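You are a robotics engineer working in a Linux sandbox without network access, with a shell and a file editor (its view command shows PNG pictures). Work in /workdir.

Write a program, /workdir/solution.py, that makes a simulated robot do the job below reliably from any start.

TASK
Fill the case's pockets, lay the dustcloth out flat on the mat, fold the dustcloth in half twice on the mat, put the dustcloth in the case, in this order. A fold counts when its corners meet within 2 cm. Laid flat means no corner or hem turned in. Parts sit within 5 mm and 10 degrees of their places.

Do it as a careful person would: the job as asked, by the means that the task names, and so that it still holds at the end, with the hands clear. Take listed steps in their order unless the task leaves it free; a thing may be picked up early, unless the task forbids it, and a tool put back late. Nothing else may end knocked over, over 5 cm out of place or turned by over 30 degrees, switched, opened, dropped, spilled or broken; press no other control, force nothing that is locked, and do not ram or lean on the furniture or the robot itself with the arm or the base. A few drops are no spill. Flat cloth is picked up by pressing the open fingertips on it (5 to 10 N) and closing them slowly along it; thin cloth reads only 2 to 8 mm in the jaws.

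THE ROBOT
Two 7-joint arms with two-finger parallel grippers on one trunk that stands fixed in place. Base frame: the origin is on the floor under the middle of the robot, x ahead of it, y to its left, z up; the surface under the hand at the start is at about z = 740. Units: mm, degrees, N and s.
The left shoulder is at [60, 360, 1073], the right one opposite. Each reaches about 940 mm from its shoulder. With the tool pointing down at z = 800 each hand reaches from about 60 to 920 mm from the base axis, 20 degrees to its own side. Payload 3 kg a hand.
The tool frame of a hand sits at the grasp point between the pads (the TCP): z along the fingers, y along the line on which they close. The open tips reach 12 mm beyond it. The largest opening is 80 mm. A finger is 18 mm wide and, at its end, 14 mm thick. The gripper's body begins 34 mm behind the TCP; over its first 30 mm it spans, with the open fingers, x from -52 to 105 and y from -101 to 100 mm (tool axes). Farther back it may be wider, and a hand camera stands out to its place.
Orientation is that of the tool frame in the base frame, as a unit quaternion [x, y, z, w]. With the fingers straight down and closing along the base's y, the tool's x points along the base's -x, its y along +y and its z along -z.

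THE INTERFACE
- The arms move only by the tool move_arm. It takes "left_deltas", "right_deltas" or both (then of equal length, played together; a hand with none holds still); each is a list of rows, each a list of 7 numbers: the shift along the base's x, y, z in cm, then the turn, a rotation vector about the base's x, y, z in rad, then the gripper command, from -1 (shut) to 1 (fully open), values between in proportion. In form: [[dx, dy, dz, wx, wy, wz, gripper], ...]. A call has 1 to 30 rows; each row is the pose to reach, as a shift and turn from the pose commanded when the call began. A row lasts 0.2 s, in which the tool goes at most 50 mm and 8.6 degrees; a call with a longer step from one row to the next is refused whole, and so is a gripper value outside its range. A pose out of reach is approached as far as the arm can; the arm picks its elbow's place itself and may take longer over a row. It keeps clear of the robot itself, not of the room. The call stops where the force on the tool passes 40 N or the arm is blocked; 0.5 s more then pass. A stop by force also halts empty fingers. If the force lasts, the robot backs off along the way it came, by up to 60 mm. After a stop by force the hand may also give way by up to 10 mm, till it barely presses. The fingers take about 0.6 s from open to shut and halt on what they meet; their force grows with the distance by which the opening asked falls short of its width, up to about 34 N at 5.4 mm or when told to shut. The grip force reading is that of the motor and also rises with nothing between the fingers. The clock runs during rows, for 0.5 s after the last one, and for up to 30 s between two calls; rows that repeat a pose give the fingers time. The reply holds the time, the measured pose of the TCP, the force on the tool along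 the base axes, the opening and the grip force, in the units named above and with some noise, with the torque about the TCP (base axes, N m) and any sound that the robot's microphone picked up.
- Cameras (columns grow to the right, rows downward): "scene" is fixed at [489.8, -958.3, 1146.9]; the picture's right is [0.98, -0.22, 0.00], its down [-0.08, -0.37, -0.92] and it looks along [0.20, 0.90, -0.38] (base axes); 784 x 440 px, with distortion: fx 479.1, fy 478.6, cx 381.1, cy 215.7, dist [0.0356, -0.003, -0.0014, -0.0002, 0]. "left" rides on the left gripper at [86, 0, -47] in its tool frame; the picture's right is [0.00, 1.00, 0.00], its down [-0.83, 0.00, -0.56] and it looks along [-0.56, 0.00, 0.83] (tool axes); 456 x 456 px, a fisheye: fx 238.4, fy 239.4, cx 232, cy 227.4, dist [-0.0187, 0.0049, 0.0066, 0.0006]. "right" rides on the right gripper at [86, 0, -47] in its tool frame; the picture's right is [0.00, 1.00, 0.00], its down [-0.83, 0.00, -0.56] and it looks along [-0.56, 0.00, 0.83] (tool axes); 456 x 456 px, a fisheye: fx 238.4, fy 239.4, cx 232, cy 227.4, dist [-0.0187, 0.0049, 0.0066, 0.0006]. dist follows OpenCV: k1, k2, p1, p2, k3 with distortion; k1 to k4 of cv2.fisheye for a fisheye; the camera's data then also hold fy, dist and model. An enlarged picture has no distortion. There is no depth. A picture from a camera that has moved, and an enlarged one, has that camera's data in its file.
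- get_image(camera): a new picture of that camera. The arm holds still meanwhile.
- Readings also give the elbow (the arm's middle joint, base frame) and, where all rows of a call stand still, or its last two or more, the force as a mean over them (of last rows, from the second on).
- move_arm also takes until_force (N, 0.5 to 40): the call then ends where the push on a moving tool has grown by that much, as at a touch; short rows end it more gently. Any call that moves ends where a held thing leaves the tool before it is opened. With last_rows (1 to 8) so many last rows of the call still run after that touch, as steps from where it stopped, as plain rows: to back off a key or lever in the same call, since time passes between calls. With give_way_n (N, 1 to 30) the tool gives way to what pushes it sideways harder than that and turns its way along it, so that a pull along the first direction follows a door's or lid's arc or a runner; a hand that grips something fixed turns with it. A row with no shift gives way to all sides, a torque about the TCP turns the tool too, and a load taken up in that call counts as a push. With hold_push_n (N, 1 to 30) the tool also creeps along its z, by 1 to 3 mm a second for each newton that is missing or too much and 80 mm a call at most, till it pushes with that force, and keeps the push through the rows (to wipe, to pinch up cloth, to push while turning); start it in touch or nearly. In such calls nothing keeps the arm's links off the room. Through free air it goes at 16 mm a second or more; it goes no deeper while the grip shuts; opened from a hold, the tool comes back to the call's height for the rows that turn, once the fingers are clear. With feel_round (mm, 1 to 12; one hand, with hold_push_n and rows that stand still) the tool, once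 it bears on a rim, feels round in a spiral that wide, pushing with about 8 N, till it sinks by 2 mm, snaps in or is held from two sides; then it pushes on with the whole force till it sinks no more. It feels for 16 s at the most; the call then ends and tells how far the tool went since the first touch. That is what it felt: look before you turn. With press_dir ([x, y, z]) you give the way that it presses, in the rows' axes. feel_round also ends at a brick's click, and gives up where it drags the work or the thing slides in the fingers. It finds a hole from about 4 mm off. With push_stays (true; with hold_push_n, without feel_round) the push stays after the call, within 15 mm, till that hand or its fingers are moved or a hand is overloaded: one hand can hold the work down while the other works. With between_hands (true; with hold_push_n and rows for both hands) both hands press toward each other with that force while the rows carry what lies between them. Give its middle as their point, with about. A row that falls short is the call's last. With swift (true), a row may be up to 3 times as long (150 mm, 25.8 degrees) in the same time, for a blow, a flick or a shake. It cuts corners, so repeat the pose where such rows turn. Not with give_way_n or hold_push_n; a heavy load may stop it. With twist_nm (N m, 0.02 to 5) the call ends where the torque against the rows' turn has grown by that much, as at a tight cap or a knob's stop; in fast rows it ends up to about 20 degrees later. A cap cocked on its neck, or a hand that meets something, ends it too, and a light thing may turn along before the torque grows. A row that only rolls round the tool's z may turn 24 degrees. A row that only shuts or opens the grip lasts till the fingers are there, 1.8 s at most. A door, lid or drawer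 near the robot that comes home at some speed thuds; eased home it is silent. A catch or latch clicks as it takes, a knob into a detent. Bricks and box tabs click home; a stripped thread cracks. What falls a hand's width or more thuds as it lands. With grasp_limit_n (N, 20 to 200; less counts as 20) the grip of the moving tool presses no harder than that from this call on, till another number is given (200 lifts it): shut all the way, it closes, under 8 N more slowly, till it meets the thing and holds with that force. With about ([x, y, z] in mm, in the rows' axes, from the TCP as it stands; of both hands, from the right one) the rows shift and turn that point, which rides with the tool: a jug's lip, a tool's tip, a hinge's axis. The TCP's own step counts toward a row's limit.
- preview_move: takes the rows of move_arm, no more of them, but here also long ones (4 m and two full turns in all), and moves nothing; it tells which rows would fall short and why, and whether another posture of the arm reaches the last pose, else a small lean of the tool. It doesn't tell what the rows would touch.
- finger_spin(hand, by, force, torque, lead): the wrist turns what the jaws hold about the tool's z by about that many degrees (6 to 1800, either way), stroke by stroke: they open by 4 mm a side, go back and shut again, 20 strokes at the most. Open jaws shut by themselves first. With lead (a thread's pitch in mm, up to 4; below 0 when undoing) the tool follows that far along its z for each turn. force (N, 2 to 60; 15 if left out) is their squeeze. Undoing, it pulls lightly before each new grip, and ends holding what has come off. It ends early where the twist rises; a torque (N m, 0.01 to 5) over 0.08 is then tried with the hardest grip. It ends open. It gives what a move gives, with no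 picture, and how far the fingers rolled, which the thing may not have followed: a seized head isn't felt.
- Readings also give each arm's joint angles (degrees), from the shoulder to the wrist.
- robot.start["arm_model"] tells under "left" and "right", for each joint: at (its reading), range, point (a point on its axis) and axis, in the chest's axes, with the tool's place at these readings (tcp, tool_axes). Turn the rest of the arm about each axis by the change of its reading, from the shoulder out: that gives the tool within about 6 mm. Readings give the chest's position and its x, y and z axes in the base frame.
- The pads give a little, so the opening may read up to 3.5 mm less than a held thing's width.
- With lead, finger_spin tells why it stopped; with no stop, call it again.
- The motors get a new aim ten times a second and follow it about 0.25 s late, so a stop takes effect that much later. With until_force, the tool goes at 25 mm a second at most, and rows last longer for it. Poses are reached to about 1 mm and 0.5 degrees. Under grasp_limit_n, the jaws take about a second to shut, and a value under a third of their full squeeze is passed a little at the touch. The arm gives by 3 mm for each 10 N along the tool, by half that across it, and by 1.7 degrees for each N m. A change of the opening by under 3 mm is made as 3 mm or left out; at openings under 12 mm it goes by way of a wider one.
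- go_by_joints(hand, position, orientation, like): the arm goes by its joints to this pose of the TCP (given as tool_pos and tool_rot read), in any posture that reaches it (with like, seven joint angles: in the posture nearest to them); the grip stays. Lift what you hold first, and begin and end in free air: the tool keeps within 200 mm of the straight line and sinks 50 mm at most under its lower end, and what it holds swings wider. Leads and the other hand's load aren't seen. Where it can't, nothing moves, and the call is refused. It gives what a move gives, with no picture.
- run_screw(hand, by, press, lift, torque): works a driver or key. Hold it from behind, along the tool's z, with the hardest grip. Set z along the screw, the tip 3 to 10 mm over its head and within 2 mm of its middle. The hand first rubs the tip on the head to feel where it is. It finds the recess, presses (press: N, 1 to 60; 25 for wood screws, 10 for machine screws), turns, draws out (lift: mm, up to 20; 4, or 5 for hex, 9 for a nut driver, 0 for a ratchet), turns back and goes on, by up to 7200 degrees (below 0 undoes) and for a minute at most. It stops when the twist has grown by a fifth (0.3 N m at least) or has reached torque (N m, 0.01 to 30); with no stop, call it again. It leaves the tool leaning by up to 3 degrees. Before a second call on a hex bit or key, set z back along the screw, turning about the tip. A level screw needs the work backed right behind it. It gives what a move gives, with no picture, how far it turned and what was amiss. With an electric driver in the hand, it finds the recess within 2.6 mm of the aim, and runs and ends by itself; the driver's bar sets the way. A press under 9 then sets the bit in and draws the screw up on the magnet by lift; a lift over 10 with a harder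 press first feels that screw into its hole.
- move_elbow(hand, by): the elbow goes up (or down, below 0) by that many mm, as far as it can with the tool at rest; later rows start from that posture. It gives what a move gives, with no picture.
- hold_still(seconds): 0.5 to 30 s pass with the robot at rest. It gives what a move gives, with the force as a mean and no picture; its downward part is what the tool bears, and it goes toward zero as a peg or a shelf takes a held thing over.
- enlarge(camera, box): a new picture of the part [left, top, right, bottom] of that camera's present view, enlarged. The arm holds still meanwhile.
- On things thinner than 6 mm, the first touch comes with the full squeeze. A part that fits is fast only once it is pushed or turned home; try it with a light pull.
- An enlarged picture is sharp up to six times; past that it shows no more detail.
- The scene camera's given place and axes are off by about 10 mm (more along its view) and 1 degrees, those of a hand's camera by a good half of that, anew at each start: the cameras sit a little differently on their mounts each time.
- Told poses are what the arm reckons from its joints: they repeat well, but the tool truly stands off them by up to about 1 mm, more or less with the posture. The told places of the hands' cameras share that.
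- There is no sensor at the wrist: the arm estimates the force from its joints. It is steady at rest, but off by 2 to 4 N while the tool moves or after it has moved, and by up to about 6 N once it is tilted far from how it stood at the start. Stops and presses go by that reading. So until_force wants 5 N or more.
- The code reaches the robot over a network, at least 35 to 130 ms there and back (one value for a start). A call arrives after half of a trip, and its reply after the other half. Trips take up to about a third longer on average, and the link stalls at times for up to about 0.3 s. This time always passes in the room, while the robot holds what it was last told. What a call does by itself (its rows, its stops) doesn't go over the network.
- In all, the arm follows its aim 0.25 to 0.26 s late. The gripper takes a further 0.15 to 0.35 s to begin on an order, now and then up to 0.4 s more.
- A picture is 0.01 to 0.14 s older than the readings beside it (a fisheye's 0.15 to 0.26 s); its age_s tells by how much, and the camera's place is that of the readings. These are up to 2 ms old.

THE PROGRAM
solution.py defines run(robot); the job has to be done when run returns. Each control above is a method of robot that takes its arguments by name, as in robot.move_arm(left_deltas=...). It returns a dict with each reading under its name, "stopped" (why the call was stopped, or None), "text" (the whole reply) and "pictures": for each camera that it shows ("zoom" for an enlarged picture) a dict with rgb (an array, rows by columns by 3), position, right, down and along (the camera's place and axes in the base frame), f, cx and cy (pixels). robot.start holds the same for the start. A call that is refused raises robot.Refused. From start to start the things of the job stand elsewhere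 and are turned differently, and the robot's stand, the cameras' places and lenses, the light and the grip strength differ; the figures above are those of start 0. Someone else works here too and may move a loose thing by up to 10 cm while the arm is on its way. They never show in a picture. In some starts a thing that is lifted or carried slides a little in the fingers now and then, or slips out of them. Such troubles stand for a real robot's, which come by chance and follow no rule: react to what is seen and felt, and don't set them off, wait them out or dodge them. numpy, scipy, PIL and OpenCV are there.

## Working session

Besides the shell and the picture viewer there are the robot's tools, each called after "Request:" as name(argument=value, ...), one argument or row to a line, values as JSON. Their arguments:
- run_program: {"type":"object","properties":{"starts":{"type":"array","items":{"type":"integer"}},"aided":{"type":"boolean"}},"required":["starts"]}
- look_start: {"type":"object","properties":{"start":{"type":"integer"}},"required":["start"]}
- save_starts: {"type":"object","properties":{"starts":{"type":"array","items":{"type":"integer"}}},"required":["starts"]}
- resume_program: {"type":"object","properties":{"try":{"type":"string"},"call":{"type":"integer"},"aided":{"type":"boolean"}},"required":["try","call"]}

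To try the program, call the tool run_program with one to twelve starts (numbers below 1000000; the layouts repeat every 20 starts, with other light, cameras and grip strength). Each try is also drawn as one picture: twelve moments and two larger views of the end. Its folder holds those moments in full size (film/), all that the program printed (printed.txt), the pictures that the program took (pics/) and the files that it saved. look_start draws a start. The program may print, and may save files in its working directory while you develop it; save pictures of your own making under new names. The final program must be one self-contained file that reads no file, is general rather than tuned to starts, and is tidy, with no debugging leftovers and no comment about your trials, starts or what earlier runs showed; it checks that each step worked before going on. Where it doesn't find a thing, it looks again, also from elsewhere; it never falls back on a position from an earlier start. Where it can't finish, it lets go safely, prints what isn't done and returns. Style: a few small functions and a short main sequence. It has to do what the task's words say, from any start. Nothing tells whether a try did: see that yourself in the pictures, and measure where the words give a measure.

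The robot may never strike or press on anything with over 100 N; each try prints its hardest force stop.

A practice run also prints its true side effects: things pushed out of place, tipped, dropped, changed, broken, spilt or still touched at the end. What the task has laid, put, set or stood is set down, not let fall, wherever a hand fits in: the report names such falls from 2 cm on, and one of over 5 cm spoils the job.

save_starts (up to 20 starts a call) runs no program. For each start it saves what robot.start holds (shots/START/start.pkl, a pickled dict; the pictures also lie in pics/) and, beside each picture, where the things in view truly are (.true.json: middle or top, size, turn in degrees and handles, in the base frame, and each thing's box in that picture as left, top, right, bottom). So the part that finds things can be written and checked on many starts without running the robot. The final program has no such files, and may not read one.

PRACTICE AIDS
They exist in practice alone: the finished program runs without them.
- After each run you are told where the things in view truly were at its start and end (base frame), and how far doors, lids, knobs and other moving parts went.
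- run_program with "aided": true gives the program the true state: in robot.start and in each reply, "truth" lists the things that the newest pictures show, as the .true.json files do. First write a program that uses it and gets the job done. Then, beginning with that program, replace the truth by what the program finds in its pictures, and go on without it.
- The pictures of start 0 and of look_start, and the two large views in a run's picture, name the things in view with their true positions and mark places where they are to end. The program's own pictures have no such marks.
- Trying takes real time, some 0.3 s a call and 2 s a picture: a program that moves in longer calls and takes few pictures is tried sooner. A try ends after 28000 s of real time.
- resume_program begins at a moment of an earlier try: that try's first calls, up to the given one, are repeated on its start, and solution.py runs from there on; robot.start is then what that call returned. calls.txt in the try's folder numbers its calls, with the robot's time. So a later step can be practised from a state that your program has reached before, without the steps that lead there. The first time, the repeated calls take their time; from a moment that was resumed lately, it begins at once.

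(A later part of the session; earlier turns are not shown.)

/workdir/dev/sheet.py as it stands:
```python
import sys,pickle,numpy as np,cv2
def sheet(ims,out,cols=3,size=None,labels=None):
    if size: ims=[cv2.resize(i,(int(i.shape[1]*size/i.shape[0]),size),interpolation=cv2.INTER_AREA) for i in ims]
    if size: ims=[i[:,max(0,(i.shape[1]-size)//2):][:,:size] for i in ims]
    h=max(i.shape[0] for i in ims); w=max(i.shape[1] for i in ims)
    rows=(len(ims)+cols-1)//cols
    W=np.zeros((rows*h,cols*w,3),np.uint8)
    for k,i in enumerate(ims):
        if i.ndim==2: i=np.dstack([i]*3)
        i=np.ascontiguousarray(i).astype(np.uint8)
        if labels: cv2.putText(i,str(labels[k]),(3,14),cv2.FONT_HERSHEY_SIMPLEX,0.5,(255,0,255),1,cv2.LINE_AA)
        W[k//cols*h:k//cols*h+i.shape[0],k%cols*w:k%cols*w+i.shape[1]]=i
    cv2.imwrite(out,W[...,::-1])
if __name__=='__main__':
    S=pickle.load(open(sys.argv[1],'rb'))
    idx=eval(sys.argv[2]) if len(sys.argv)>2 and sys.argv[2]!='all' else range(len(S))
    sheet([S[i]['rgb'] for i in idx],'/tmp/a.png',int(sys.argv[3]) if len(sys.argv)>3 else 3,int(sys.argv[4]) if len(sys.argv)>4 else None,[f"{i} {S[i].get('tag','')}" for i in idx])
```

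```bash
cd /workdir && cat dev/src/70_fold.py dev/src/80_main.py
```

```text
# ---------------------------------------------------------------- folding the cloth and putting it away

STRIP_SIZE, PACKET_SIZE = (291.0, 170.0), (147.0, 170.0)


def far_hand(bench):
    """The hand on whose side the mat lies. The first crease ends up on that side."""
    return bench.rig.right if bench.mat.at[1] < 0 else bench.rig.left


def draw_to_edge(bench, pose):
    """Slides the flat cloth to the table's edge, where both its long hems are in reach. Gives its pose."""
    goal = Pose(vec(bench.edge_x - 7 + SHORT_SIDE / 2, bench.mat.at[1] + 10 * far_hand(bench).side, 0), turn(0))
    for _ in range(4):
        slide_flat(bench, pose, goal)
        pose, gap = see_cloth(bench, goal.at + [40, 0, 0]).fit((SHORT_SIDE, LONG_SIDE))
        say("at edge?", gap, pose.at, pose.yaw, goal.at)
        if gap > 14:
            break
        if abs(pose.at[0] - goal.at[0]) < 8 and abs(pose.at[1] - goal.at[1]) < 25 and abs(pose.yaw) < 5:
            return pose
    raise Mishap("the cloth would not slide flat")


def fold_once(bench, pose):
    """Lifts the cloth by the middles of its long hems, so that it hangs doubled, and lays it down sideways as a strip
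    whose near end juts out over the table's edge."""
    def held(x, y, z, near_tilt, far_tilt, far_lean=9):
        return {hand: with_tips_at(hand, vec(bench.edge_x + x + reach, middle + way * y, z), tipped((0, lean, 0), tilt, -90 * way))
                for hand, reach, lean, tilt in ((near, 0, 12, near_tilt), (far, span, far_lean, far_tilt))}

    rig, far = bench.rig, far_hand(bench)
    near, way, middle = rig.other(far), far.side, np.clip(0, bench.mat.at[1] - 100, bench.mat.at[1] + 100)
    pinches = {near: Pinch(pose([12 - SHORT_SIDE / 2, -2 * way, 0]), (pose.yaw, 12, 0)),
               far: Pinch(pose([SHORT_SIDE / 2 - 10, -2 * way, 0]), (pose.yaw, 11, 0))}
    hover(rig, {hand: place.waypoint(hand) + vec(0, 100 * hand.side, 60, 0, 0, 0, 0) for hand, place in pinches.items()})
    rig.move({hand: [raised(place.waypoint(hand), 40)] for hand, place in pinches.items()})
    pinch(rig, pinches)
    span = norm(far.pose(12 * UP) - near.pose(12 * UP))
    rig.move(together(held(-20, 30, 935, 0, 0)), speed=14)
    far.go(far.pose.at + [20, 0, 0], speed=2, until_force=5)
    rig.rest(0.5)
    span = norm(far.pose(12 * UP) - near.pose(12 * UP)) - 2
    say("span", span, near.reading("width"), far.reading("width"))
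    rig.move(together(held(-3, -115, 930, 10, 25, 14)), speed=14, spin=3)
    rig.rest(1.0)
    rig.move(together(held(-3, -100, 905, 14, 25, 14), held(-3, 40, 778, 16, 20), held(-3, 90, 752, 16, 18)), speed=10, spin=3)
    release(rig, rig.hands, (0, 23 * way, 15), 20)
    rig.move({hand: [hand.toward(hand.pose.at + [0, 110 * hand.side, 20])] for hand in rig.hands})


def sides_at(cloth, x):
    """The y of the outline's left and right side near that x."""
    ys = cloth.outline[np.abs(cloth.outline[:, 0] - x) < 6, 1]
    if len(ys) == 0:
        raise Mishap("the cloth is not where it was laid")
    return ys.max(), ys.min()


def hook(rig, spots):
    """Gets a finger of either hand under the strip's jutting end, at the given spots, and grips it."""
    def hooking(x, z, out=0, opening=60):
        attitudes = {hand: tipped((85 * hand.side, 0, 0), 50, -5 * hand.side) for hand in rig.hands}
        return {hand: hand.waypoint(vec(spots[hand][0] + x, spots[hand][1] + out * hand.side, z)
                                    - tool_turn(attitude).apply([0, -hand.side * opening / 2, 12]), attitude, opening)
                for hand, attitude in attitudes.items()}

    level = TABLE_Z + 3
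    hover(rig, {hand: hand.waypoint(vec(500, spots[hand][1] + 150 * hand.side, 900), outward(hand), 60) for hand in rig.hands})
    rig.move(together(hooking(-34, level + 47, 100), hooking(-44, level - 31, 30)), speed=30)
    rig.move(together(hooking(-24, level - 35), hooking(-1, level - 35), hooking(-1, level - 21)), speed=10)
    rig.move(together(hooking(0, level)), speed=5)
    rig.move(together(*[hooking(0, level, 0, opening) for opening in (50, 40, 30, 20, 10, 0, 0, 0)]))
    say("hooked", rig.left.reading("width"), rig.right.reading("width"))
    if not all(map(has_cloth, rig.hands)):
        raise Mishap("the strip's end was missed")


def fold_again(bench):
    """Takes the strip's near end by both corners and lays it on the far end."""
    def held(share, z, tilt):
        return {hand: with_tips_at(hand, vec(start[hand] + share * (end[hand] - start[hand]), z),
                                   tipped(tipped(outward(hand), tilt, 0), 3.8, -90 * hand.side)) for hand in rig.hands}

    rig, strip = bench.rig, see_cloth(bench, vec(700, 0, 0))
    far_x = np.percentile(strip.outline[strip.outline[:, 0] > strip.farthest(0)[0] - 15, 0], 60)
    near_sides, far_sides = sides_at(strip, bench.edge_x + 15), sides_at(strip, far_x - 25)
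    say("strip", far_x, vec(near_sides), vec(far_sides))
    if not (8 < bench.edge_x + STRIP_SIZE[0] - far_x < 45 and all(150 < np.ptp(ys) < 186 for ys in (near_sides, far_sides))):
        raise Mishap("the first fold is not neat")
    hook(rig, {hand: vec(bench.edge_x - 6, y - 15 * hand.side) for hand, y in zip(rig.hands, near_sides)})
    start = {hand: hand.pose(12 * UP)[:2] for hand in rig.hands}
    end = {hand: vec(2 * far_x - STRIP_SIZE[0] - start[hand][0] - 13, y - 15 * hand.side) for hand, y in zip(rig.hands, far_sides)}
    rig.move(together(held(0.03, 775, 48), held(0.2, 825, 35), held(0.45, 850, 15), held(0.7, 825, 0),
                      held(0.9, 782, -5), held(1, 762, -5)), speed=12, spin=4)
    rig.move({hand: [hand.toward(opening=20)] * 3 + [hand.toward(hand.pose.at + shift, opening=20)
                                                     for shift in ([2, 0, 35], [-20, 30 * hand.side, 90])] for hand in rig.hands}, speed=8)


def see_packet(bench, near, tolerance):
    """The pose of the twice folded cloth. Corners that do not meet would make it larger or uneven."""
    cloth = see_cloth(bench, near)
    pose, gap = cloth.fit(PACKET_SIZE)
    say("packet", gap, pose.at, pose.yaw, cv2.minAreaRect(np.float32(cloth.outline[:, :2]))[1])
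    if gap > tolerance:
        raise Mishap("the cloth is not folded neatly")
    return pose


def bite_crease(bench):
    """Grips all four layers of the packet across its last crease: one finger pins them while the other turns the crease up.
    Gives the packet's pose."""
    rig, hand = bench.rig, bench.rig.right
    for _ in range(3):
        pose = see_packet(bench, vec(730, 0, 0), 14)
        inward = heading(pose.yaw)
        spot = pose([5 - PACKET_SIZE[0] / 2, -32 * far_hand(bench).side, 0])
        goal = standing(hand, vec(spot[:2], bench.mat.at[2] + 0.6), (pose.yaw - 90, 0, 0), 50)
        hover(rig, {hand: raised(goal, 14)})
        rig.move({hand: [goal]}, speed=1.5)
        shut_pressing(rig, [hand], 22, inward)
        if has_cloth(hand):
            return pose
        release(rig, [hand])
    raise Mishap("the folded cloth would not be gripped")


def put_in_case(bench):
    """Carries the packet hanging, and draws it in over the case's side wall so that it comes to lie flat."""
    def over_bay(x, y, z, tilt=0):
        point = bench.case(BAY_MIDDLE + [far_hand(bench).side * x, y, z])
        return hand.waypoint(point, tipped((bench.case.yaw, 0, 0), tilt, bench.case.yaw + 90))

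    rig, hand = bench.rig, bench.rig.right
    inward, at = heading(bite_crease(bench).yaw), hand.pose.at
    rig.move({hand: [hand.toward(at + 15 * inward + 85 * UP), hand.toward(at + 40 * inward + 185 * UP)]}, speed=14)
    rig.move({hand: [over_bay(8, 250, 211), over_bay(8, 195, 201)]}, speed=14, spin=4)
    rig.rest(1.0)
    rig.move({hand: [over_bay(8, 70, 116, 10), over_bay(20, -10, 71, 10), over_bay(30, -70, 34)]}, speed=10, spin=3)
    release(rig, [hand], (0, -15, 10), 24)
    see_packet(bench, bench.case(BAY_MIDDLE), 25)
    beyond = np.abs(bench.case.inverse()(bench.cloth.outline) - BAY_MIDDLE)[:, :2] - vec(BAY_SIZE) / 2
    say("in bay", beyond.max(0))
    if beyond.max() > 10:
        raise Mishap("the cloth is not all in the case")


def stow_cloth(bench):
    """Lays the cloth flat, folds it twice and puts it away, beginning anew if a step goes wrong."""
    for _ in range(3):
        pose = lay_flat(bench)
        checkpoint(bench, "cpflat")
        try:
            fold_once(bench, draw_to_edge(bench, pose))
            checkpoint(bench, "cpstrip")
            fold_again(bench)
            checkpoint(bench, "cppacket")
            put_in_case(bench)
            return
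        except Mishap as mishap:
            say("mishap", mishap)
            put_down(bench)
    raise Trouble("the dustcloth is not folded and in the case")
# ---------------------------------------------------------------- the job

def withdraw(bench):
    """Lets go of whatever is still held, low down, and takes the hands clear."""
    rig = bench.rig
    if bench.cloth:
        put_down(bench)
    with suppress(Mishap):
        hover(rig, {hand: vec(aside(hand)[:6], FULL_OPENING) for hand in rig.hands})


def run(robot):
    bench = Bench(Rig(robot))
    undone = "the pockets are not filled and the dustcloth is not stowed"
    try:
        first_look(bench)
        calibrate(bench)
        measure_table(bench)
        checkpoint(bench, "cpa")
        fill_pockets(bench)
        checkpoint(bench, "cpb")
        undone = "the dustcloth is not folded and in the case"
        stow_cloth(bench)
    except (Trouble, Mishap) as trouble:
        print(f"Not done: {undone} ({trouble}).")
    withdraw(bench)
```

```bash
cd /workdir && cat dev/src/30_bench.py; cat dev/debug.py; cat dev/x4.py; cat dev/cl.sh dev/cs.py
```

```text
# ---------------------------------------------------------------- the bench

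def hand_points(opening):
    """Points on the outside of a hand, in its tool frame."""
    fingers = [lattice([-9, 0, 9], [side * (opening / 2 + out)], [z])
               for side in (1, -1) for out, z in ((0, 12), (7, 12), (14, 12), (14, -8), (21, -20), (28, -30))]
    across = np.linspace(-100, 100, 26)
    return np.vstack([*fingers, lattice([-22, -11, 0, 11, 22], across, [-34]), lattice([-32, 32], across, [-60, -80, -100]),
                      lattice([-52, -40], [-16, 0, 16], [-35, -55, -78]), lattice([70, 88, 105], [-15, 0, 15], [-34, -50]),
                      rings((45, -110), (45, -150), (50, -200)), rings((45, -110), sides=12) - [45, 45, 0]])


class Bench:
    """Where things were last seen."""

    plan = Plan(vec(780, 0, TABLE_Z), 390, 780, 3)

    def __init__(self, rig):
        self.rig, self.mat, self.case, self.parts = rig, None, None, {}
        self.edge_x, self.wall_y, self.cloth, self.shifts = None, None, None, []

    @property
    def lane(self):
        """The y along which the cloth is spread: on the mat, but a little away from the case."""
        return self.mat.at[1] + 20

    @property
    def foam_z(self):
        return self.case.at[2] + CASE_SIZE[2]

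    def pocket(self, part):
        return self.case * Pose(vec(part.pocket_at, CASE_SIZE[2]), turn(0))

    def floor(self, point):
        """The level of the mat, the bay's floor or the foam under a point."""
        x, y, _ = self.case.inverse()(point)
        if abs(x) > CASE_SIZE[0] / 2 or abs(y) > CASE_SIZE[1] / 2:
            return self.mat.at[2]
        return self.foam_z if x > BAY_MIDDLE[0] + BAY_SIZE[0] / 2 else self.case(BAY_MIDDLE)[2]

    def heights(self, margin, without=None):
        """The lowest level at which a hand keeps a margin from everything, over the whole plan."""
        heights = np.full(self.plan.shape, self.mat.at[2] + 1)
        leaflet = self.mat.at[2] + 1.3 * (self.plan.points[..., 0] - self.mat.at[0] - MAT_SIZE[0] / 2 - 15)
        case, bay = (self.plan.footprint(self.case(box)) for box in (block(*CASE_SIZE), block(*BAY_SIZE, 0) + BAY_MIDDLE))
        tops = [(case, self.case(BAY_MIDDLE)[2] + 1), (case & ~bay, self.foam_z + 1.5), (self.plan.points[..., 1] > self.wall_y, 1500)]
        for part, pose in self.parts.items():
            if part is not without:
                tops.append((self.plan.footprint(pose(part.body)), pose(part.body)[:, 2].max() + margin * 0.7))
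        for footprint, top in tops:
            heights = np.maximum(heights, top * grown(footprint, margin / self.plan.cell))
        return np.maximum(heights, leaflet)

    def overlap(self, heights, points):
        """By how much the points would have to rise to be clear of the heights."""
        px = np.clip(np.round(self.plan.pixels(points)).astype(int), 0, np.array(self.plan.shape[::-1]) - 1)
        return (heights[px[:, 1], px[:, 0]] - points[:, 2]).max()

    def travel(self, hand, goal, load=np.zeros((0, 3)), without=None):
        """Takes a hand and its load to a waypoint, or as far down to it as is clear, and no higher than need be."""
        hand.raise_elbow()
        heights, points = self.heights(15, without), np.vstack([hand_points(max(hand.reading("width"), goal[6])), load])
        way = np.linspace(hand.here, goal, 25)
        floors = np.array([w[2] + 10 + self.overlap(heights, Pose(w[:3], tool_turn(w[3:6]))(points)) for w in way])
        arch = np.minimum(np.maximum.accumulate(floors), np.maximum.accumulate(floors[::-1])[::-1])
        way[:, 2] = np.maximum(np.linspace(*np.maximum(way[:, 2], floors)[[0, -1]], 25), maximum_filter1d(arch, 9))
        way[1:, 6] = goal[6]
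        self.rig.move({hand: [*way[::4], vec(goal[:2], max(goal[2], floors[-1]), goal[3:])]})


def parking(hand):
    return hand.waypoint(vec(450, 330 * hand.side, 1080), (180, 0, 0), FULL_OPENING)


def first_look(bench):
    """Finds the mat and the case, and from the mat's grey the colour cast of each camera."""
    rig = bench.rig
    rig.move({hand: [hand.toward(vec(hand.pose.at[:2], max(hand.pose.at[2], 1000)), opening=FULL_OPENING)] for hand in rig.hands})
    for x, shift, z in ((600, 0, 1100), (620, -120, 1150), (620, 120, 1150), (540, 0, 1200)):
        rig.move({hand: [hand.waypoint(vec(x, 230 * hand.side + shift, z), (180, 0, 0))] for hand in rig.hands})
        views = {hand: hand.look() for hand in rig.hands}
        bench.mat = find_mat(views[rig.right]) or find_mat(views[rig.left])
        if bench.mat:
            spots = bench.mat(lattice(range(-150, 150, 5), range(-180, 180, 5), [0]))
            for hand, view in views.items():
                hand.grey = view.grey = np.median(view.sample(spots[None])[0][view.clear(spots)], 0).astype(np.float32)
            bench.case = find_case(views[rig.right])
            if bench.case:
                return
    raise Trouble("the mat and the case were not found")


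def calibrate(bench):
    """Measures how the hand cameras sit, from views of the bench at several places and attitudes."""
    rig, middle = bench.rig, bench.mat.at + 20 * UP
    views = {hand: [] for hand in rig.hands}
    for distance in (250, 290):
        for x, y, facing, lean in ((20, -110, 180, 0), (20, 110, 180, 0), (-90, 0, 180, 10), (0, 0, 90, -12),
                                   (-90, 0, 80, 30), (30, 110, 10, 5), (30, -110, 10, 5), (70, 0, 10, 38)):
            rig.move({hand: [hand.gazing(middle + [x, y + 290 * hand.side, 0], distance, (facing * hand.side, lean, 0))]
                      for hand in rig.hands})
            for hand in rig.hands:
                views[hand].append(hand.look())
        mounts = [fit_mount(views[hand], Plan(middle + [80, 290 * hand.side, 0], 340, 400, 1.0)) for hand in rig.hands]
        say("mounts", *[m if m is None else vec(m[:3], np.degrees(m[3:]) * 10) for m in mounts])
        if all(mount is not None for mount in mounts):
            rig.left.mount, rig.right.mount = mounts
            return views
    raise Trouble("the hand cameras could not be calibrated")


def survey(bench, hand, target, distance=350):
    bench.travel(hand, hand.gazing(target, distance, (10 * hand.side, 12, 0)))
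    return hand.look()


def measure_table(bench):
    """Finds the table's front edge and its end at the wall, and the mat's place more exactly."""
    rig = bench.rig
    for shift in (0, -40, 40):
        rig.move({hand: [hand.gazing(vec(670, bench.mat.at[1] + y + shift, TABLE_Z), 380, (0, 20, 0))]
                  for hand, y in ((rig.left, 340), (rig.right, -10))})
        right_view, left_view = rig.right.look(), rig.left.look()
        bench.mat = find_mat(right_view) or bench.mat
        front, side = (vec(bench.mat(spot)[:2], TABLE_Z) for spot in ([-170, 0, 0], [-40, 200, 0]))
        to_edge, to_wall = find_table_end(right_view, front, 180), find_table_end(left_view, side + [0, 250, 0], 90)
        say("table", bench.mat.at, to_edge and front[0] - to_edge, to_wall and side[1] + 250 + to_wall)
        if to_edge and to_wall:
            bench.edge_x, bench.wall_y = front[0] - to_edge, side[1] + 250 + to_wall
            return
    raise Trouble("the table's edges were not found")


# ======== DEV RECORDER
import pickle as _pk, time as _time
def _log(*a):
    with open('log.txt', 'a') as f: print(*a, file=f)
MAX_CALLS, MAX_REAL, VERBOSE = 1400, 3600, 70
class _Rec:
    def __init__(s, robot):
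        s._r = robot; s.start = robot.start; s.Refused = robot.Refused; s.shots = []; s.last = robot.start; s.n = 0; s.count = 0; s.t0 = _time.time(); s.tag = ''; s.truth = robot.start.get('truth')
    def __getattr__(s, name):
        f = getattr(s._r, name)
        def g(**k):
            if s.count > MAX_CALLS or _time.time() - s.t0 > MAX_REAL: raise SystemExit('dev limit')
            s.count += 1
            r = f(**k); s.n += 1
            if 'left_tool_pos' in r: s.last = r
            if r.get('truth'): s.truth = r['truth']
            if r.get('stopped') and 'as was asked' not in r['stopped']: _log('   [stop]', s.n, r['stopped'][:int(VERBOSE)], r.get('left_contact_force'), r.get('right_contact_force'), *([r.get(h + k) for h in ('left', 'right') for k in ('_tool_pos', '_elbow', '_joint angles')] if 'blocked' in r['stopped'] or 'limit' in r['stopped'] else []))
            odd = [l[:10]+'..'+l[-75:] for l in r.get('text', '').split('\n') if any(w in l for w in ('sound', 'short', 'leant', 'heard', 'thud'))]
            if odd and name != 'move_elbow': _log('   [text]', s.n, odd)
            if 'left_elbow' in r and _RIG and r['left_elbow'][1] > 400: _log('   [elbow]', s.n, r['left_elbow'], r['left_joint angles'])
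            for c, p in r.get('pictures', {}).items():
                p = dict(p); p['cam'] = k.get('camera'); p['tag'] = f'c{s.n} {s.tag}'; p['truth'] = r.get('truth'); p['call'] = s.n
                p['read'] = {a: b for a, b in s.last.items() if a not in ('pictures', 'text', 'arm_model', 'truth')}
                p['mount'] = getattr(_RIG[0], k.get('camera'), None).mount.copy() if _RIG and k.get('camera') in ('left', 'right') else None
                s.shots.append(p)
            return r
        return g
_RIG = []
_rig_init = Rig.__init__
def _init(self, robot):
    _rig_init(self, robot); _RIG[:] = [self]
Rig.__init__ = _init
def say(*a):
    r = _RIG[0].robot
    _log(f"[{r.n} t{r.last['time']}]", *[np.round(x, 1) if isinstance(x, (np.ndarray, float)) else x for x in a])
def truth(name):
    for t in _RIG[0].robot.truth or []:
        if t['name'] == name: return t
np.set_printoptions(suppress=True, linewidth=200)
def _wrap(fn):
    def run(robot):
        rec = _Rec(robot); t0 = _time.time()
        try: fn(rec)
        finally:
            _pk.dump(rec.shots, open('shots.pkl', 'wb')); _log('real', round(_time.time() - t0), 'cpu', round(_time.process_time()))
    return run
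import glob as _glob
def checkpoint(bench, name='cp', **extra):
    rig = bench.rig; rig.rest(0.5); r = rig.robot
    state = dict(time=r.last['time'], pos=vec(r.last['left_tool_pos'], r.last['right_tool_pos']), call=r.n, lens={c: dict(p) for c, p in r.start['pictures'].items()},
                 hands={h.name: (h.mount, h.grey, h.opening) for h in rig.hands}, mat=(bench.mat.at, bench.mat.rot.as_quat()), case=(bench.case.at, bench.case.rot.as_quat()),
                 parts={p.name: (q.at, q.rot.as_quat()) for p, q in bench.parts.items()}, extra=extra, table=(bench.edge_x, bench.wall_y))
    _pk.dump(state, open(f'{name}_{r.n}.pkl', 'wb')); say('CHECKPOINT', name, r.n)
def restore(robot):
    best = None
    for f in _glob.glob('/workdir/runs/*/cp*.pkl'):
        s = _pk.load(open(f, 'rb'))
        d = abs(s['time'] - robot.start['time']) + norm(s['pos'] - vec(robot.start['left_tool_pos'], robot.start['right_tool_pos']))
        if best is None or d < best[0]: best = d, s, f
    d, s, f = best; _log('restored', f, d)
    robot.start = dict(robot.start, pictures=s['lens']); robot.n = s['call']
    bench = Bench(Rig(robot)); P = lambda a: Pose(a[0], Rotation.from_quat(a[1]))
    for h in bench.rig.hands: h.mount, h.grey, h.opening = s['hands'][h.name]
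    bench.mat, bench.case = P(s['mat']), P(s['case'])
    bench.parts = {p: P(s['parts'][p.name]) for p in PARTS if p.name in s['parts']}
    bench.extra = s['extra']; bench.edge_x, bench.wall_y = s.get('table', (530, bench.mat.at[1] + 565))
    return bench
def tcloth():
    t = truth('dustcloth')
    return t and (np.array(t['own_corners']), t.get('lies_open'))
def scene():
    _RIG[0].robot.get_image(camera='scene')

def tgaps():
    t = tcloth()
    if t: return [round(float(norm(t[0][i] - t[0][j]))) for i, j in combinations(range(4), 2)]
MAX_REAL=1200
def run(robot):
    bench=restore(robot); rig=bench.rig
    hover(rig,{h:aside(h) for h in rig.hands})
    measure_table(bench)
    stow_cloth(bench)
#!/bin/bash
# cloth part of a log
sed -n '/CHECKPOINT cpb\|restored/,$p' /workdir/runs/$1/log.txt | grep -v "^\[[0-9]* t[0-9.]*\] \(find\|pocket\)" | head -${2:-80} | cut -c1-${3:-200}
# zoom shots after a call: cs.py run from cols size [to] [all]
import pickle,sys; sys.path.insert(0,'/workdir/dev')
from sheet import sheet
ims=[];lab=[]
for run in sys.argv[1].split(','):
    S=pickle.load(open(f'/workdir/runs/{run}/shots.pkl','rb'))
    import glob
    lo=int(sys.argv[2]) if sys.argv[2]!='b' else int(glob.glob(f'/workdir/runs/{run}/cpb_*')[0].split('_')[-1][:-4])
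    hi=int(sys.argv[5]) if len(sys.argv)>5 else 9999
    A=[s for s in S if lo<=s['call']<=hi and (len(sys.argv)>6 or s.get('model')!='fisheye')]
    ims+=[s['rgb'] for s in A]; lab+=[f"{run[-7:]} {s['call']}" for s in A]
sheet(ims[:36],'/tmp/a.png',int(sys.argv[3]),int(sys.argv[4]),lab)
```

```bash
cd /workdir && for s in 1 2 5; do echo "=== $s"; dev/cl.sh 110_start$s 200 200 | grep -v elbow | head -70; done
```

```text
=== 1
[211 t299.0] CHECKPOINT cpb 211
[221 t312.6] cloth [704.8 338.7 743. ] 28 ([[600, 328, 741], [695, 259, 741], [737, 260, 741], [759, 448, 741]], 0.27, [117, 153, 199, 42, 200, 189])
[221 t312.6] flat? 286.0 [640.5 469.4 743. ] -16.3 303.0
[225 t317.0] grasp ('left', array([629., 360., 142.,   0.]))
[233 t338.2] shut ('left', 2.8)
[247 t363.2] cloth [633.1 174.7 743. ] 30 ([[638, 301, 752], [603, 131, 745], [633, -10, 751], [646, 134, 754]], 0.26, [174, 311, 167, 144, 44, 145])
[247 t363.2] tail [ 633.9   -9.  -111.2  310. ] [706.  152.6  15.8 154.2]
[252 t372.3] grasp ('left', array([ 645.,   20., -111.,    0.]))
[257 t387.9] shut ('left', 2.1)
[272 t414.9] cloth [682.4  98.  743. ] 29 ([[682, -63, 743], [641, 88, 744], [668, 330, 787], [608, 53, 744]], 0.27, [156, 396, 138, 247, 48, 287])
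[272 t414.9] tail [ 672.9  -69.9 -115.6  369.8] [736.4 -43.6 -29.6 351.6]
[277 t424.1] grasp ('left', array([ 686.,  -42., -116.,    0.]))
[285 t443.7] shut ('left', 2.1)
[300 t470.8] cloth [672.7 125.1 743. ] 34 ([[660, 330, 770], [598, 25, 743], [670, -4, 742], [658, 202, 748]], 0.33, [312, 335, 130, 78, 187, 206])
[300 t470.8] tail [722.1 -43.9 -59.6 349.6] [ 588.    29.6 -164.5  280. ]
[310 t482.7] cloth [674.6 119.  743. ] 35 ([[668, 323, 742], [598, 25, 743], [670, -4, 742], [659, 200, 747]], 0.34, [306, 327, 123, 78, 185, 204])
[310 t482.7] flat? 252.3 [553.1 134.  743. ] -85.6 172.1
[310 t482.7] hem [671.2 331.7] [588.7  25.1] 0.6 317.5 1 True
[310 t482.7] hem [621.7 285.1] [720.8 -50.7] 0.4 350.1 1 True
[312 t487.9] grasp ('left', array([ 619.,   33., -165.,    0.]))
[317 t503.8] shut ('left', 1.8)
[325 t523.2] cloth [665.8 108.3 743. ] 39 ([[669, 65, 756], [657, 335, 776], [600, 95, 758], [674, -84, 745]], 0.4, [271, 75, 149, 247, 420, 194])
[325 t523.2] tail [675.2 -83.8 -57.9 383.9] [ 707.1  -55.9 -132.4  358.8]
[325 t523.2] grasp ('right', array([659., -58., -58.,   0.]))
[330 t541.7] shut ('right', 2.4)
[333 t553.0] stretch 357.8 421.7 1.8 2.4
[342 t569.3] cloth [609.9 -52.1 743. ] 31 ([[672, -99, 754], [580, 183, 741], [581, -61, 744], [662, -232, 743]], 0.3, [297, 99, 134, 244, 423, 189])
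[342 t569.3] flat? 240.3 [499.5 -51.3 743. ] 14.1 20.9
[343 t573.0] grasp ('left', array([583., 150.,  80.,   0.]))
[348 t589.6] shut ('left', 2.1)
[356 t608.3] cloth [662. 120. 743.] 42 ([[648, 78, 743], [660, 300, 806], [598, 101, 754], [769, -69, 765]], 0.39, [231, 56, 192, 215, 387, 241])
[356 t608.3] tail [772.  -69.  -39.3 385.4] [ 686.9  -19.9 -174.1  320.9]
[356 t608.3] grasp ('right', array([748., -49., -39.,   0.]))
[361 t626.0] shut ('right', 2.4)
[364 t637.2] stretch 360.1 420.8 2.1 2.1
[373 t653.3] cloth [600.6 -54.  743. ] 31 ([[684, -75, 762], [576, 117, 747], [703, 20, 747], [581, -258, 775]], 0.32, [221, 98, 210, 160, 376, 305])
[373 t653.3] flat? 292.6 [478.4 -39.2 743. ] 65.5 21.0
[373 t653.3] hem [548.  101.9] [ 580.9 -250. ] 0.2 353.5 0 False
[373 t653.3] hem [548.  101.9] [ 592.  -259.1] 0.2 363.7 0 True
[373 t653.3] hem [643.9  49.8] [ 580.9 -250. ] 0.5 306.3 0 False
[373 t653.3] hem [643.9  49.8] [ 592.  -259.1] 0.4 313.2 0 True
[373 t653.3] hem [643.9  49.8] [ 574.  -277.1] 0.4 334.2 0 True
[373 t653.3] hem [703.   20.9] [ 592.  -259.1] 0.6 301.3 0 True
[373 t653.3] hem [703.   20.9] [ 574.  -277.1] 0.6 324.7 0 True
[374 t657.2] grasp ('left', array([576.,  88., 154.,   0.]))
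[379 t676.5] shut ('left', 2.1)
[387 t695.0] cloth [642.  140.2 743. ] 37 ([[668, 53, 743], [695, 300, 740], [638, 218, 741], [574, -35, 749]], 0.35, [248, 168, 129, 100, 356, 261])
[387 t695.0] tail [ 573.6  -35.  -128.6  346.1] [694.6  10.6 -37.8 291.5]
[389 t701.6] grasp ('left', array([ 593.,  -11., -129.,    0.]))
[394 t717.5] shut ('left', 2.1)
[403 t738.6] cloth [645.5 106.2 743. ] 54 ([[665, 117, 744], [632, -87, 759], [676, 54, 743], [660, 310, 793]], 0.49, [207, 64, 199, 149, 399, 261])
[403 t738.6] tail [ 624.4  -86.4 -101.   388.1] [748.6  -7.4 -17.9 320.1]
[403 t738.6] grasp ('right', array([ 630.,  -56., -101.,    0.]))
[408 t758.7] shut ('right', 2.4)
[411 t769.9] stretch 358.5 425.7 1.8 2.1
[429 t793.8] cloth [618.8 -34.2 743. ] 28 ([[760, 6, 746], [574, -267, 759], [771, -64, 743], [548, 149, 767]], 0.49, [331, 71, 257, 283, 417, 309])
[429 t793.8] flat? 252.2 [544.5 -77.9 743. ] -48.9 14.5
[429 t793.8] hem [552.8 159.8] [770.  -66.3] 0.7 313.5 0 True
[429 t793.8] hem [552.8 159.8] [ 635.9 -188.1] 0.2 357.6 0 True
[429 t793.8] hem [633.   89.3] [ 569.6 -271.6] 0.3 366.4 0 True
[429 t793.8] hem [652.   67.8] [ 569.6 -271.6] 0.3 349.3 0 True
[429 t793.8] hem [687.6  58.8] [ 569.6 -271.6] 0.3 350.8 0 True
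[429 t793.8] hem [687.8  15. ] [ 569.6 -271.6] 0.3 310.0 0 True
[429 t793.8] hem [747.1  10.7] [ 569.6 -271.6] 0.7 333.4 0 True
[429 t793.8] hem [752.5   3.3] [ 569.6 -271.6] 0.7 330.1 0 True
[429 t793.8] hem [726.   -4.3] [ 569.6 -271.6] 0.5 309.7 0 True
[429 t793.8] hem [736.  -16.2] [ 569.6 -271.6] 0.8 304.8 0 True
[429 t793.8] grasp ('left', array([705., -19.,   5.,   0.])) ('right', array([ 584., -244., -117.,    0.]))
   [stop] 439 stopped in row 8 (right hand): the force on the tool passed its limit  [-0.3, 0.7, 2.2] [1.1, -0.7, 2.4] [705.6, -19.1, 755.9] [327.1, 190.1, 1152.1] [33.8, 61.4, -4.8, 69.8, 5.7, 49.0, 
[439 t811.8] mishap stopped in row 8 (right hand): the force on the tool passed its limit at 40 N (the readings are from after the stop); the commanded pose is now the measured one
=== 2
[259 t366.8] CHECKPOINT cpb 259
[269 t380.2] cloth [754.6 331.8 743. ] 26 ([[664, 384, 742], [701, 263, 742], [727, 242, 749], [851, 407, 741]], 0.25, [127, 156, 188, 34, 208, 207])
[269 t380.2] flat? 285.2 [874.6 247.5 743. ] 17.1 264.0
[273 t384.5] grasp ('left', array([682., 284., 179.,   0.]))
[279 t402.1] shut ('left', 2.1)
[293 t425.9] cloth [663.7 186.3 743. ] 28 ([[636, 181, 743], [642, 295, 741], [648, 144, 745], [666, 36, 743]], 0.25, [114, 39, 148, 151, 260, 110])
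[293 t425.9] tail [ 666.3   37.  -110.7  262.7] [712.9  54.9 -36.7 250.4]
[298 t434.9] grasp ('left', array([ 677.,   66., -111.,    0.]))
   [stop] 302 stopped in row 10 (left hand): the held thing left the tool; the comma [-2.0, -0.9, 3.5] [1.0, 1.2, -0.8]
[304 t453.1] shut ('left', 1.8)
[313 t474.8] cloth [642.7 100.3 743. ] 45 ([[609, 110, 743], [605, -97, 743], [637, 69, 744], [676, 321, 762]], 0.42, [207, 50, 222, 169, 424, 256])
[313 t474.8] tail [605.2 -98.  -93.2 402.2] [662.1 323.9  69.3  23.6]
[313 t474.8] grasp ('right', array([607., -67., -93.,   0.]))
[321 t495.9] shut ('right', 2.3)
[324 t507.2] stretch 372.5 438.7 1.8 2.3
[338 t528.4] cloth [623.1 -38.6 743. ] 48 ([[717, 7, 742], [564, -262, 750], [748, -76, 749], [602, 182, 741]], 0.47, [310, 89, 209, 262, 446, 297])
[338 t528.4] flat? 222.0 [553.3 -55.3 743. ] -49.9 18.5
[338 t528.4] hem [567.2 163.7] [748.  -77.5] 0.9 301.4 1 True
[338 t528.4] hem [730.    7.4] [ 557.1 -263.6] 0.6 321.5 1 True
[338 t528.4] grasp ('left', array([592., 146., 145.,   0.])) ('right', array([718., -91., -47.,   0.]))
[343 t547.7] shut ('left', 2.3) ('right', 2.3)
[346 t559.2] stretch 267.8 323.2 2.3 2.3
[355 t575.5] cloth [648.  -20.2 743. ] 89 ([[759, 140, 742], [786, -196, 745], [548, -197, 749], [548, 152, 752]], 0.88, [337, 398, 212, 238, 422, 349])
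[355 t575.5] flat? 37.4 [661.  -19.5 743. ] -1.0 48.0
[355 t575.5] hem [517.1 160.5] [ 521.3 -196.9] 1.0 357.4 2 True
[355 t575.5] hem [766.9 151.5] [ 785.7 -195.9] 1.0 347.9 2 True
[355 t575.5] grasp ('left', array([548., 150.,  91.,   0.])) ('right', array([ 552., -186.,  -89.,    0.]))
[360 t591.4] shut ('left', 0.0) ('right', 0.0)
   [stop] 363 stopped in row 16 (right hand): the held thing left the tool; the comm [-1.1, -1.3, 1.3] [0.5, 1.3, -0.2]
[365 t605.3] shut ('left', 1.8) ('right', 2.1)
[368 t614.0] stretch 334.9 345.3 2.1 2.1
[377 t630.8] cloth [603.5 -29.3 743. ] 51 ([[678, 145, 743], [675, -208, 745], [517, -191, 595], [546, 102, 745]], 0.56, [353, 401, 139, 219, 336, 330])
real 582 cpu 28
=== 5
[232 t332.6] CHECKPOINT cpb 232
[239 t343.1] cloth [677.3 290.3 743. ] 23 ([[592, 311, 741], [665, 205, 741], [695, 200, 741], [727, 407, 763]], 0.22, [129, 151, 167, 30, 212, 211])
[239 t343.1] flat? 290.6 [822.1 256.1 743. ] 39.2 255.0
[240 t344.8] grasp ('left', array([627., 325., 130.,   0.]))
[248 t367.5] shut ('left', 3.1)
[256 t386.6] cloth [667.2 133.8 743. ] 32 ([[623, 305, 748], [640, 120, 742], [715, -50, 754], [659, 120, 748]], 0.3, [186, 367, 188, 186, 20, 179])
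[256 t386.6] tail [716.3 -50.  -78.  354. ] [ 600.4   28.6 -124.6  277.3]
[261 t395.7] grasp ('left', array([710., -20., 102.,   0.]))
[266 t412.5] shut ('left', 2.3)
[274 t430.7] cloth [661.9 138.  743. ] 32 ([[670, -49, 743], [590, 114, 743], [660, 301, 793], [635, 29, 746]], 0.33, [182, 354, 86, 206, 96, 277])
[274 t430.7] tail [ 670.4  -52.  -100.3  352.3] [715.6 -26.4 -21.2 331.2]
[279 t439.8] grasp ('left', array([ 676.,  -21., -120.,    0.]))
[284 t459.9] shut ('left', 2.1)
[293 t481.0] cloth [657.2 105.9 743. ] 30 ([[662, 341, 795], [680, 67, 743], [683, -87, 744], [660, 173, 742]], 0.3, [279, 432, 176, 154, 108, 261])
[293 t481.0] tail [674.7 -97.  -52.8 397.2] [673.2 -94.  -40.3 394.1]
[293 t481.0] grasp ('right', array([656., -72., -53.,   0.]))
[301 t500.8] shut ('right', 1.8)
[304 t511.0] stretch 373.4 419.0 2.2 1.8
[319 t531.8] cloth [641.1 -28.3 743. ] 45 ([[582, 197, 757], [734, -80, 751], [624, -246, 757], [763, 45, 745]], 0.46, [316, 445, 237, 199, 128, 323])
[319 t531.8] flat? 246.6 [547.7  -0.2 743. ] 61.0 42.4
[319 t531.8] hem [578.9 201.6] [734. -81.] 0.4 322.4 1 True
[319 t531.8] hem [763.   44.7] [ 616.2 -253.1] 0.7 332.0 1 True
[323 t537.8] grasp ('left', array([583., 171.,  98.,   0.]))
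   [stop] 330 stopped in row 6 (left hand): the force on the tool passed its limit a [-1.7, -0.2, -0.5] [0.7, 0.3, -1.0] [583.9, 169.6, 752.4] [285.0, 251.0, 1283.1] [28.1, 35.4, -7.0, 122.8, 11.0, 22
[330 t548.3] mishap stopped in row 6 (left hand): the force on the tool passed its limit at 40 N (the readings are from after the stop); the commanded pose is now the measured one
[338 t566.0] cloth [641.3 -28.3 743. ] 45 ([[582, 197, 757], [734, -80, 751], [624, -246, 757], [763, 45, 745]], 0.46, [316, 445, 237, 199, 128, 323])
[338 t566.0] flat? 246.5 [547.8  -0.3 743. ] 61.2 42.5
[338 t566.0] hem [579.5 202.2] [733.9 -81.5] 0.4 322.9 1 True
[338 t566.0] hem [764.   43.7] [ 614.  -253.3] 0.7 332.7 1 True
[342 t572.3] grasp ('left', array([583., 171.,  97.,   0.]))
   [stop] 349 stopped in row 5 (left hand): the force on the tool passed its limit a [0.1, 0.3, -0.5] [0.3, -0.9, 0.1] [583.5, 171.6, 752.3] [285.9, 254.9, 1284.0] [27.1, 35.2, -6.3, 123.1, 9.9, 22.2,
[349 t582.9] mishap stopped in row 5 (left hand): the force on the tool passed its limit at 40 N (the readings are from after the stop); the commanded pose is now the measured one
[357 t600.1] cloth [640.9 -28.2 743. ] 45 ([[582, 197, 757], [734, -80, 751], [624, -246, 757], [763, 45, 745]], 0.46, [316, 445, 237, 199, 128, 323])
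[357 t600.1] flat? 247.2 [547.   -0.5 743. ] 61.2 41.7
[357 t600.1] hem [580.  201.7] [733.8 -81.5] 0.4 322.2 1 True
[357 t600.1] hem [763.   44.2] [ 615.1 -253.3] 0.8 332.2 1 True
[357 t600.1] grasp ('left', array([731.,  50.,  60.,   0.])) ('right', array([ 613., -222.,  -85.,    0.]))
   [stop] 367 stopped in row 8 (right hand): the held thing left the tool; the comma [-0.8, 1.3, 1.7] [0.1, -0.1, 1.2]
[369 t626.2] shut ('left', 2.1) ('right', 2.5)
[372 t635.1] stretch 296.7 316.1 2.1 2.5
[384 t653.8] cloth [640.9 -12.9 743. ] 66 ([[781, 125, 756], [727, -183, 744], [553, -209, 754], [550, 132, 750]], 0.66, [313, 404, 231, 176, 361, 341])
[384 t653.8] flat? 144.2 [708. -19. 743.] -89.6 42.0
[384 t653.8] hem [523.  133.8] [ 528.3 -209.2] 0.9 343.0 1 True
[384 t653.8] hem [786.  128.8] [ 727.7 -181.5] 1.0 315.7 1 True
[384 t653.8] grasp ('left', array([555., 128.,  99.,   0.])) ('right', array([ 548., -185., -130.,    0.]))
   [stop] 394 stopped in row 9 (right hand): the force on the tool passed its limit  [0.9, 0.8, 1.6] [1.0, 0.9, -0.4] [558.7, 128.0, 755.6] [268.0, 229.1, 1288.2] [35.1, 34.2, -8.6, 124.9, 12.5, 21.1,
[394 t672.4] mishap stopped in row 9 (right hand): the force on the tool passed its limit at 40 N (the readings are from after the stop); the commanded pose is now the measured one
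[403 t690.1] cloth [684.8 -54.9 743. ] 40 ([[746, 127, 743], [719, -190, 745], [676, -211, 752], [578, -40, 750]], 0.4, [318, 345, 237, 48, 206, 197])
[403 t690.1] flat? 217.7 [777.2 -34.5 743. ] -71.5 5.0
[403 t690.1] hem [746.8 125.1] [ 640.  -210.2] 0.6 351.9 0 True
[403 t690.1] hem [746.8 125.1] [ 683.5 -231.9] 0.7 362.6 0 True
[407 t696.2] grasp ('left', array([ 591.,  -56., -175.,    0.]))
[415 t718.7] shut ('left', 2.3)
[429 t742.7] cloth [667.6 111.6 743. ] 38 ([[708, 167, 742], [685, -73, 743], [614, 14, 752], [661, 311, 789]], 0.36, [241, 180, 159, 113, 387, 303])
[429 t742.7] tail [ 685.9  -71.9 -101.   372.3] [748.  -30.2 -22.3 341.1]
[434 t752.1] grasp ('left', array([ 692.,  -41., -121.,    0.]))
   [stop] 442 stopped in row 4 (left hand): the held thing left the tool; the comman [0.3, -0.5, -2.3] [0.1, -0.3, 0.5]
[442 t774.1] shut ('left', 0.0)
[446 t783.5] shut ('left', 2.0)
[455 t804.6] cloth [644.4 118.2 743. ] 36 ([[660, 57, 743], [649, 326, 769], [635, 215, 741], [609, -59, 752]], 0.35, [270, 160, 127, 115, 387, 275])
[455 t804.6] tail [605.7 -58.  -93.5 362. ] [ 549.     1.4 -166.7  318.5]
[460 t813.8] grasp ('left', array([ 608.,  -27., -114.,    0.]))
   [stop] 467 stopped in row 7 (left hand): the held thing left the tool; the comman [-0.8, -0.3, -0.1] [1.1, -0.1, -0.8]
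[469 t838.9] shut ('left', 0.0)
[473 t848.7] shut ('left', 2.6)
[482 t870.0] cloth [645.9 113.6 743. ] 48 ([[629, 109, 748], [619, -78, 752], [650, 33, 749], [647, 322, 783]], 0.45, [187, 79, 217, 115, 402, 291])
[482 t870.0] tail [619.2 -78.  -90.4 379.8] [680.9 320.1  62.7  29.1]
[492 t881.6] cloth [648.8 116.8 743. ] 48 ([[629, 109, 747], [619, -78, 752], [650, 33, 748], [650, 341, 741]], 0.47, [187, 79, 233, 115, 420, 308])
[492 t881.6] flat? 201.7 [594.7 151.  743. ] 47.2 182.6
[496 t888.9] grasp ('left', array([ 621.,  -50., -112.,    0.]))
```

```bash
cd /workdir && python3 dev/cs.py 110_start1 b 6 330 && cp /tmp/a.png /tmp/a1.png && python3 dev/cs.py 110_start2,110_start5 b 6 330
```

```text
(no output)
```

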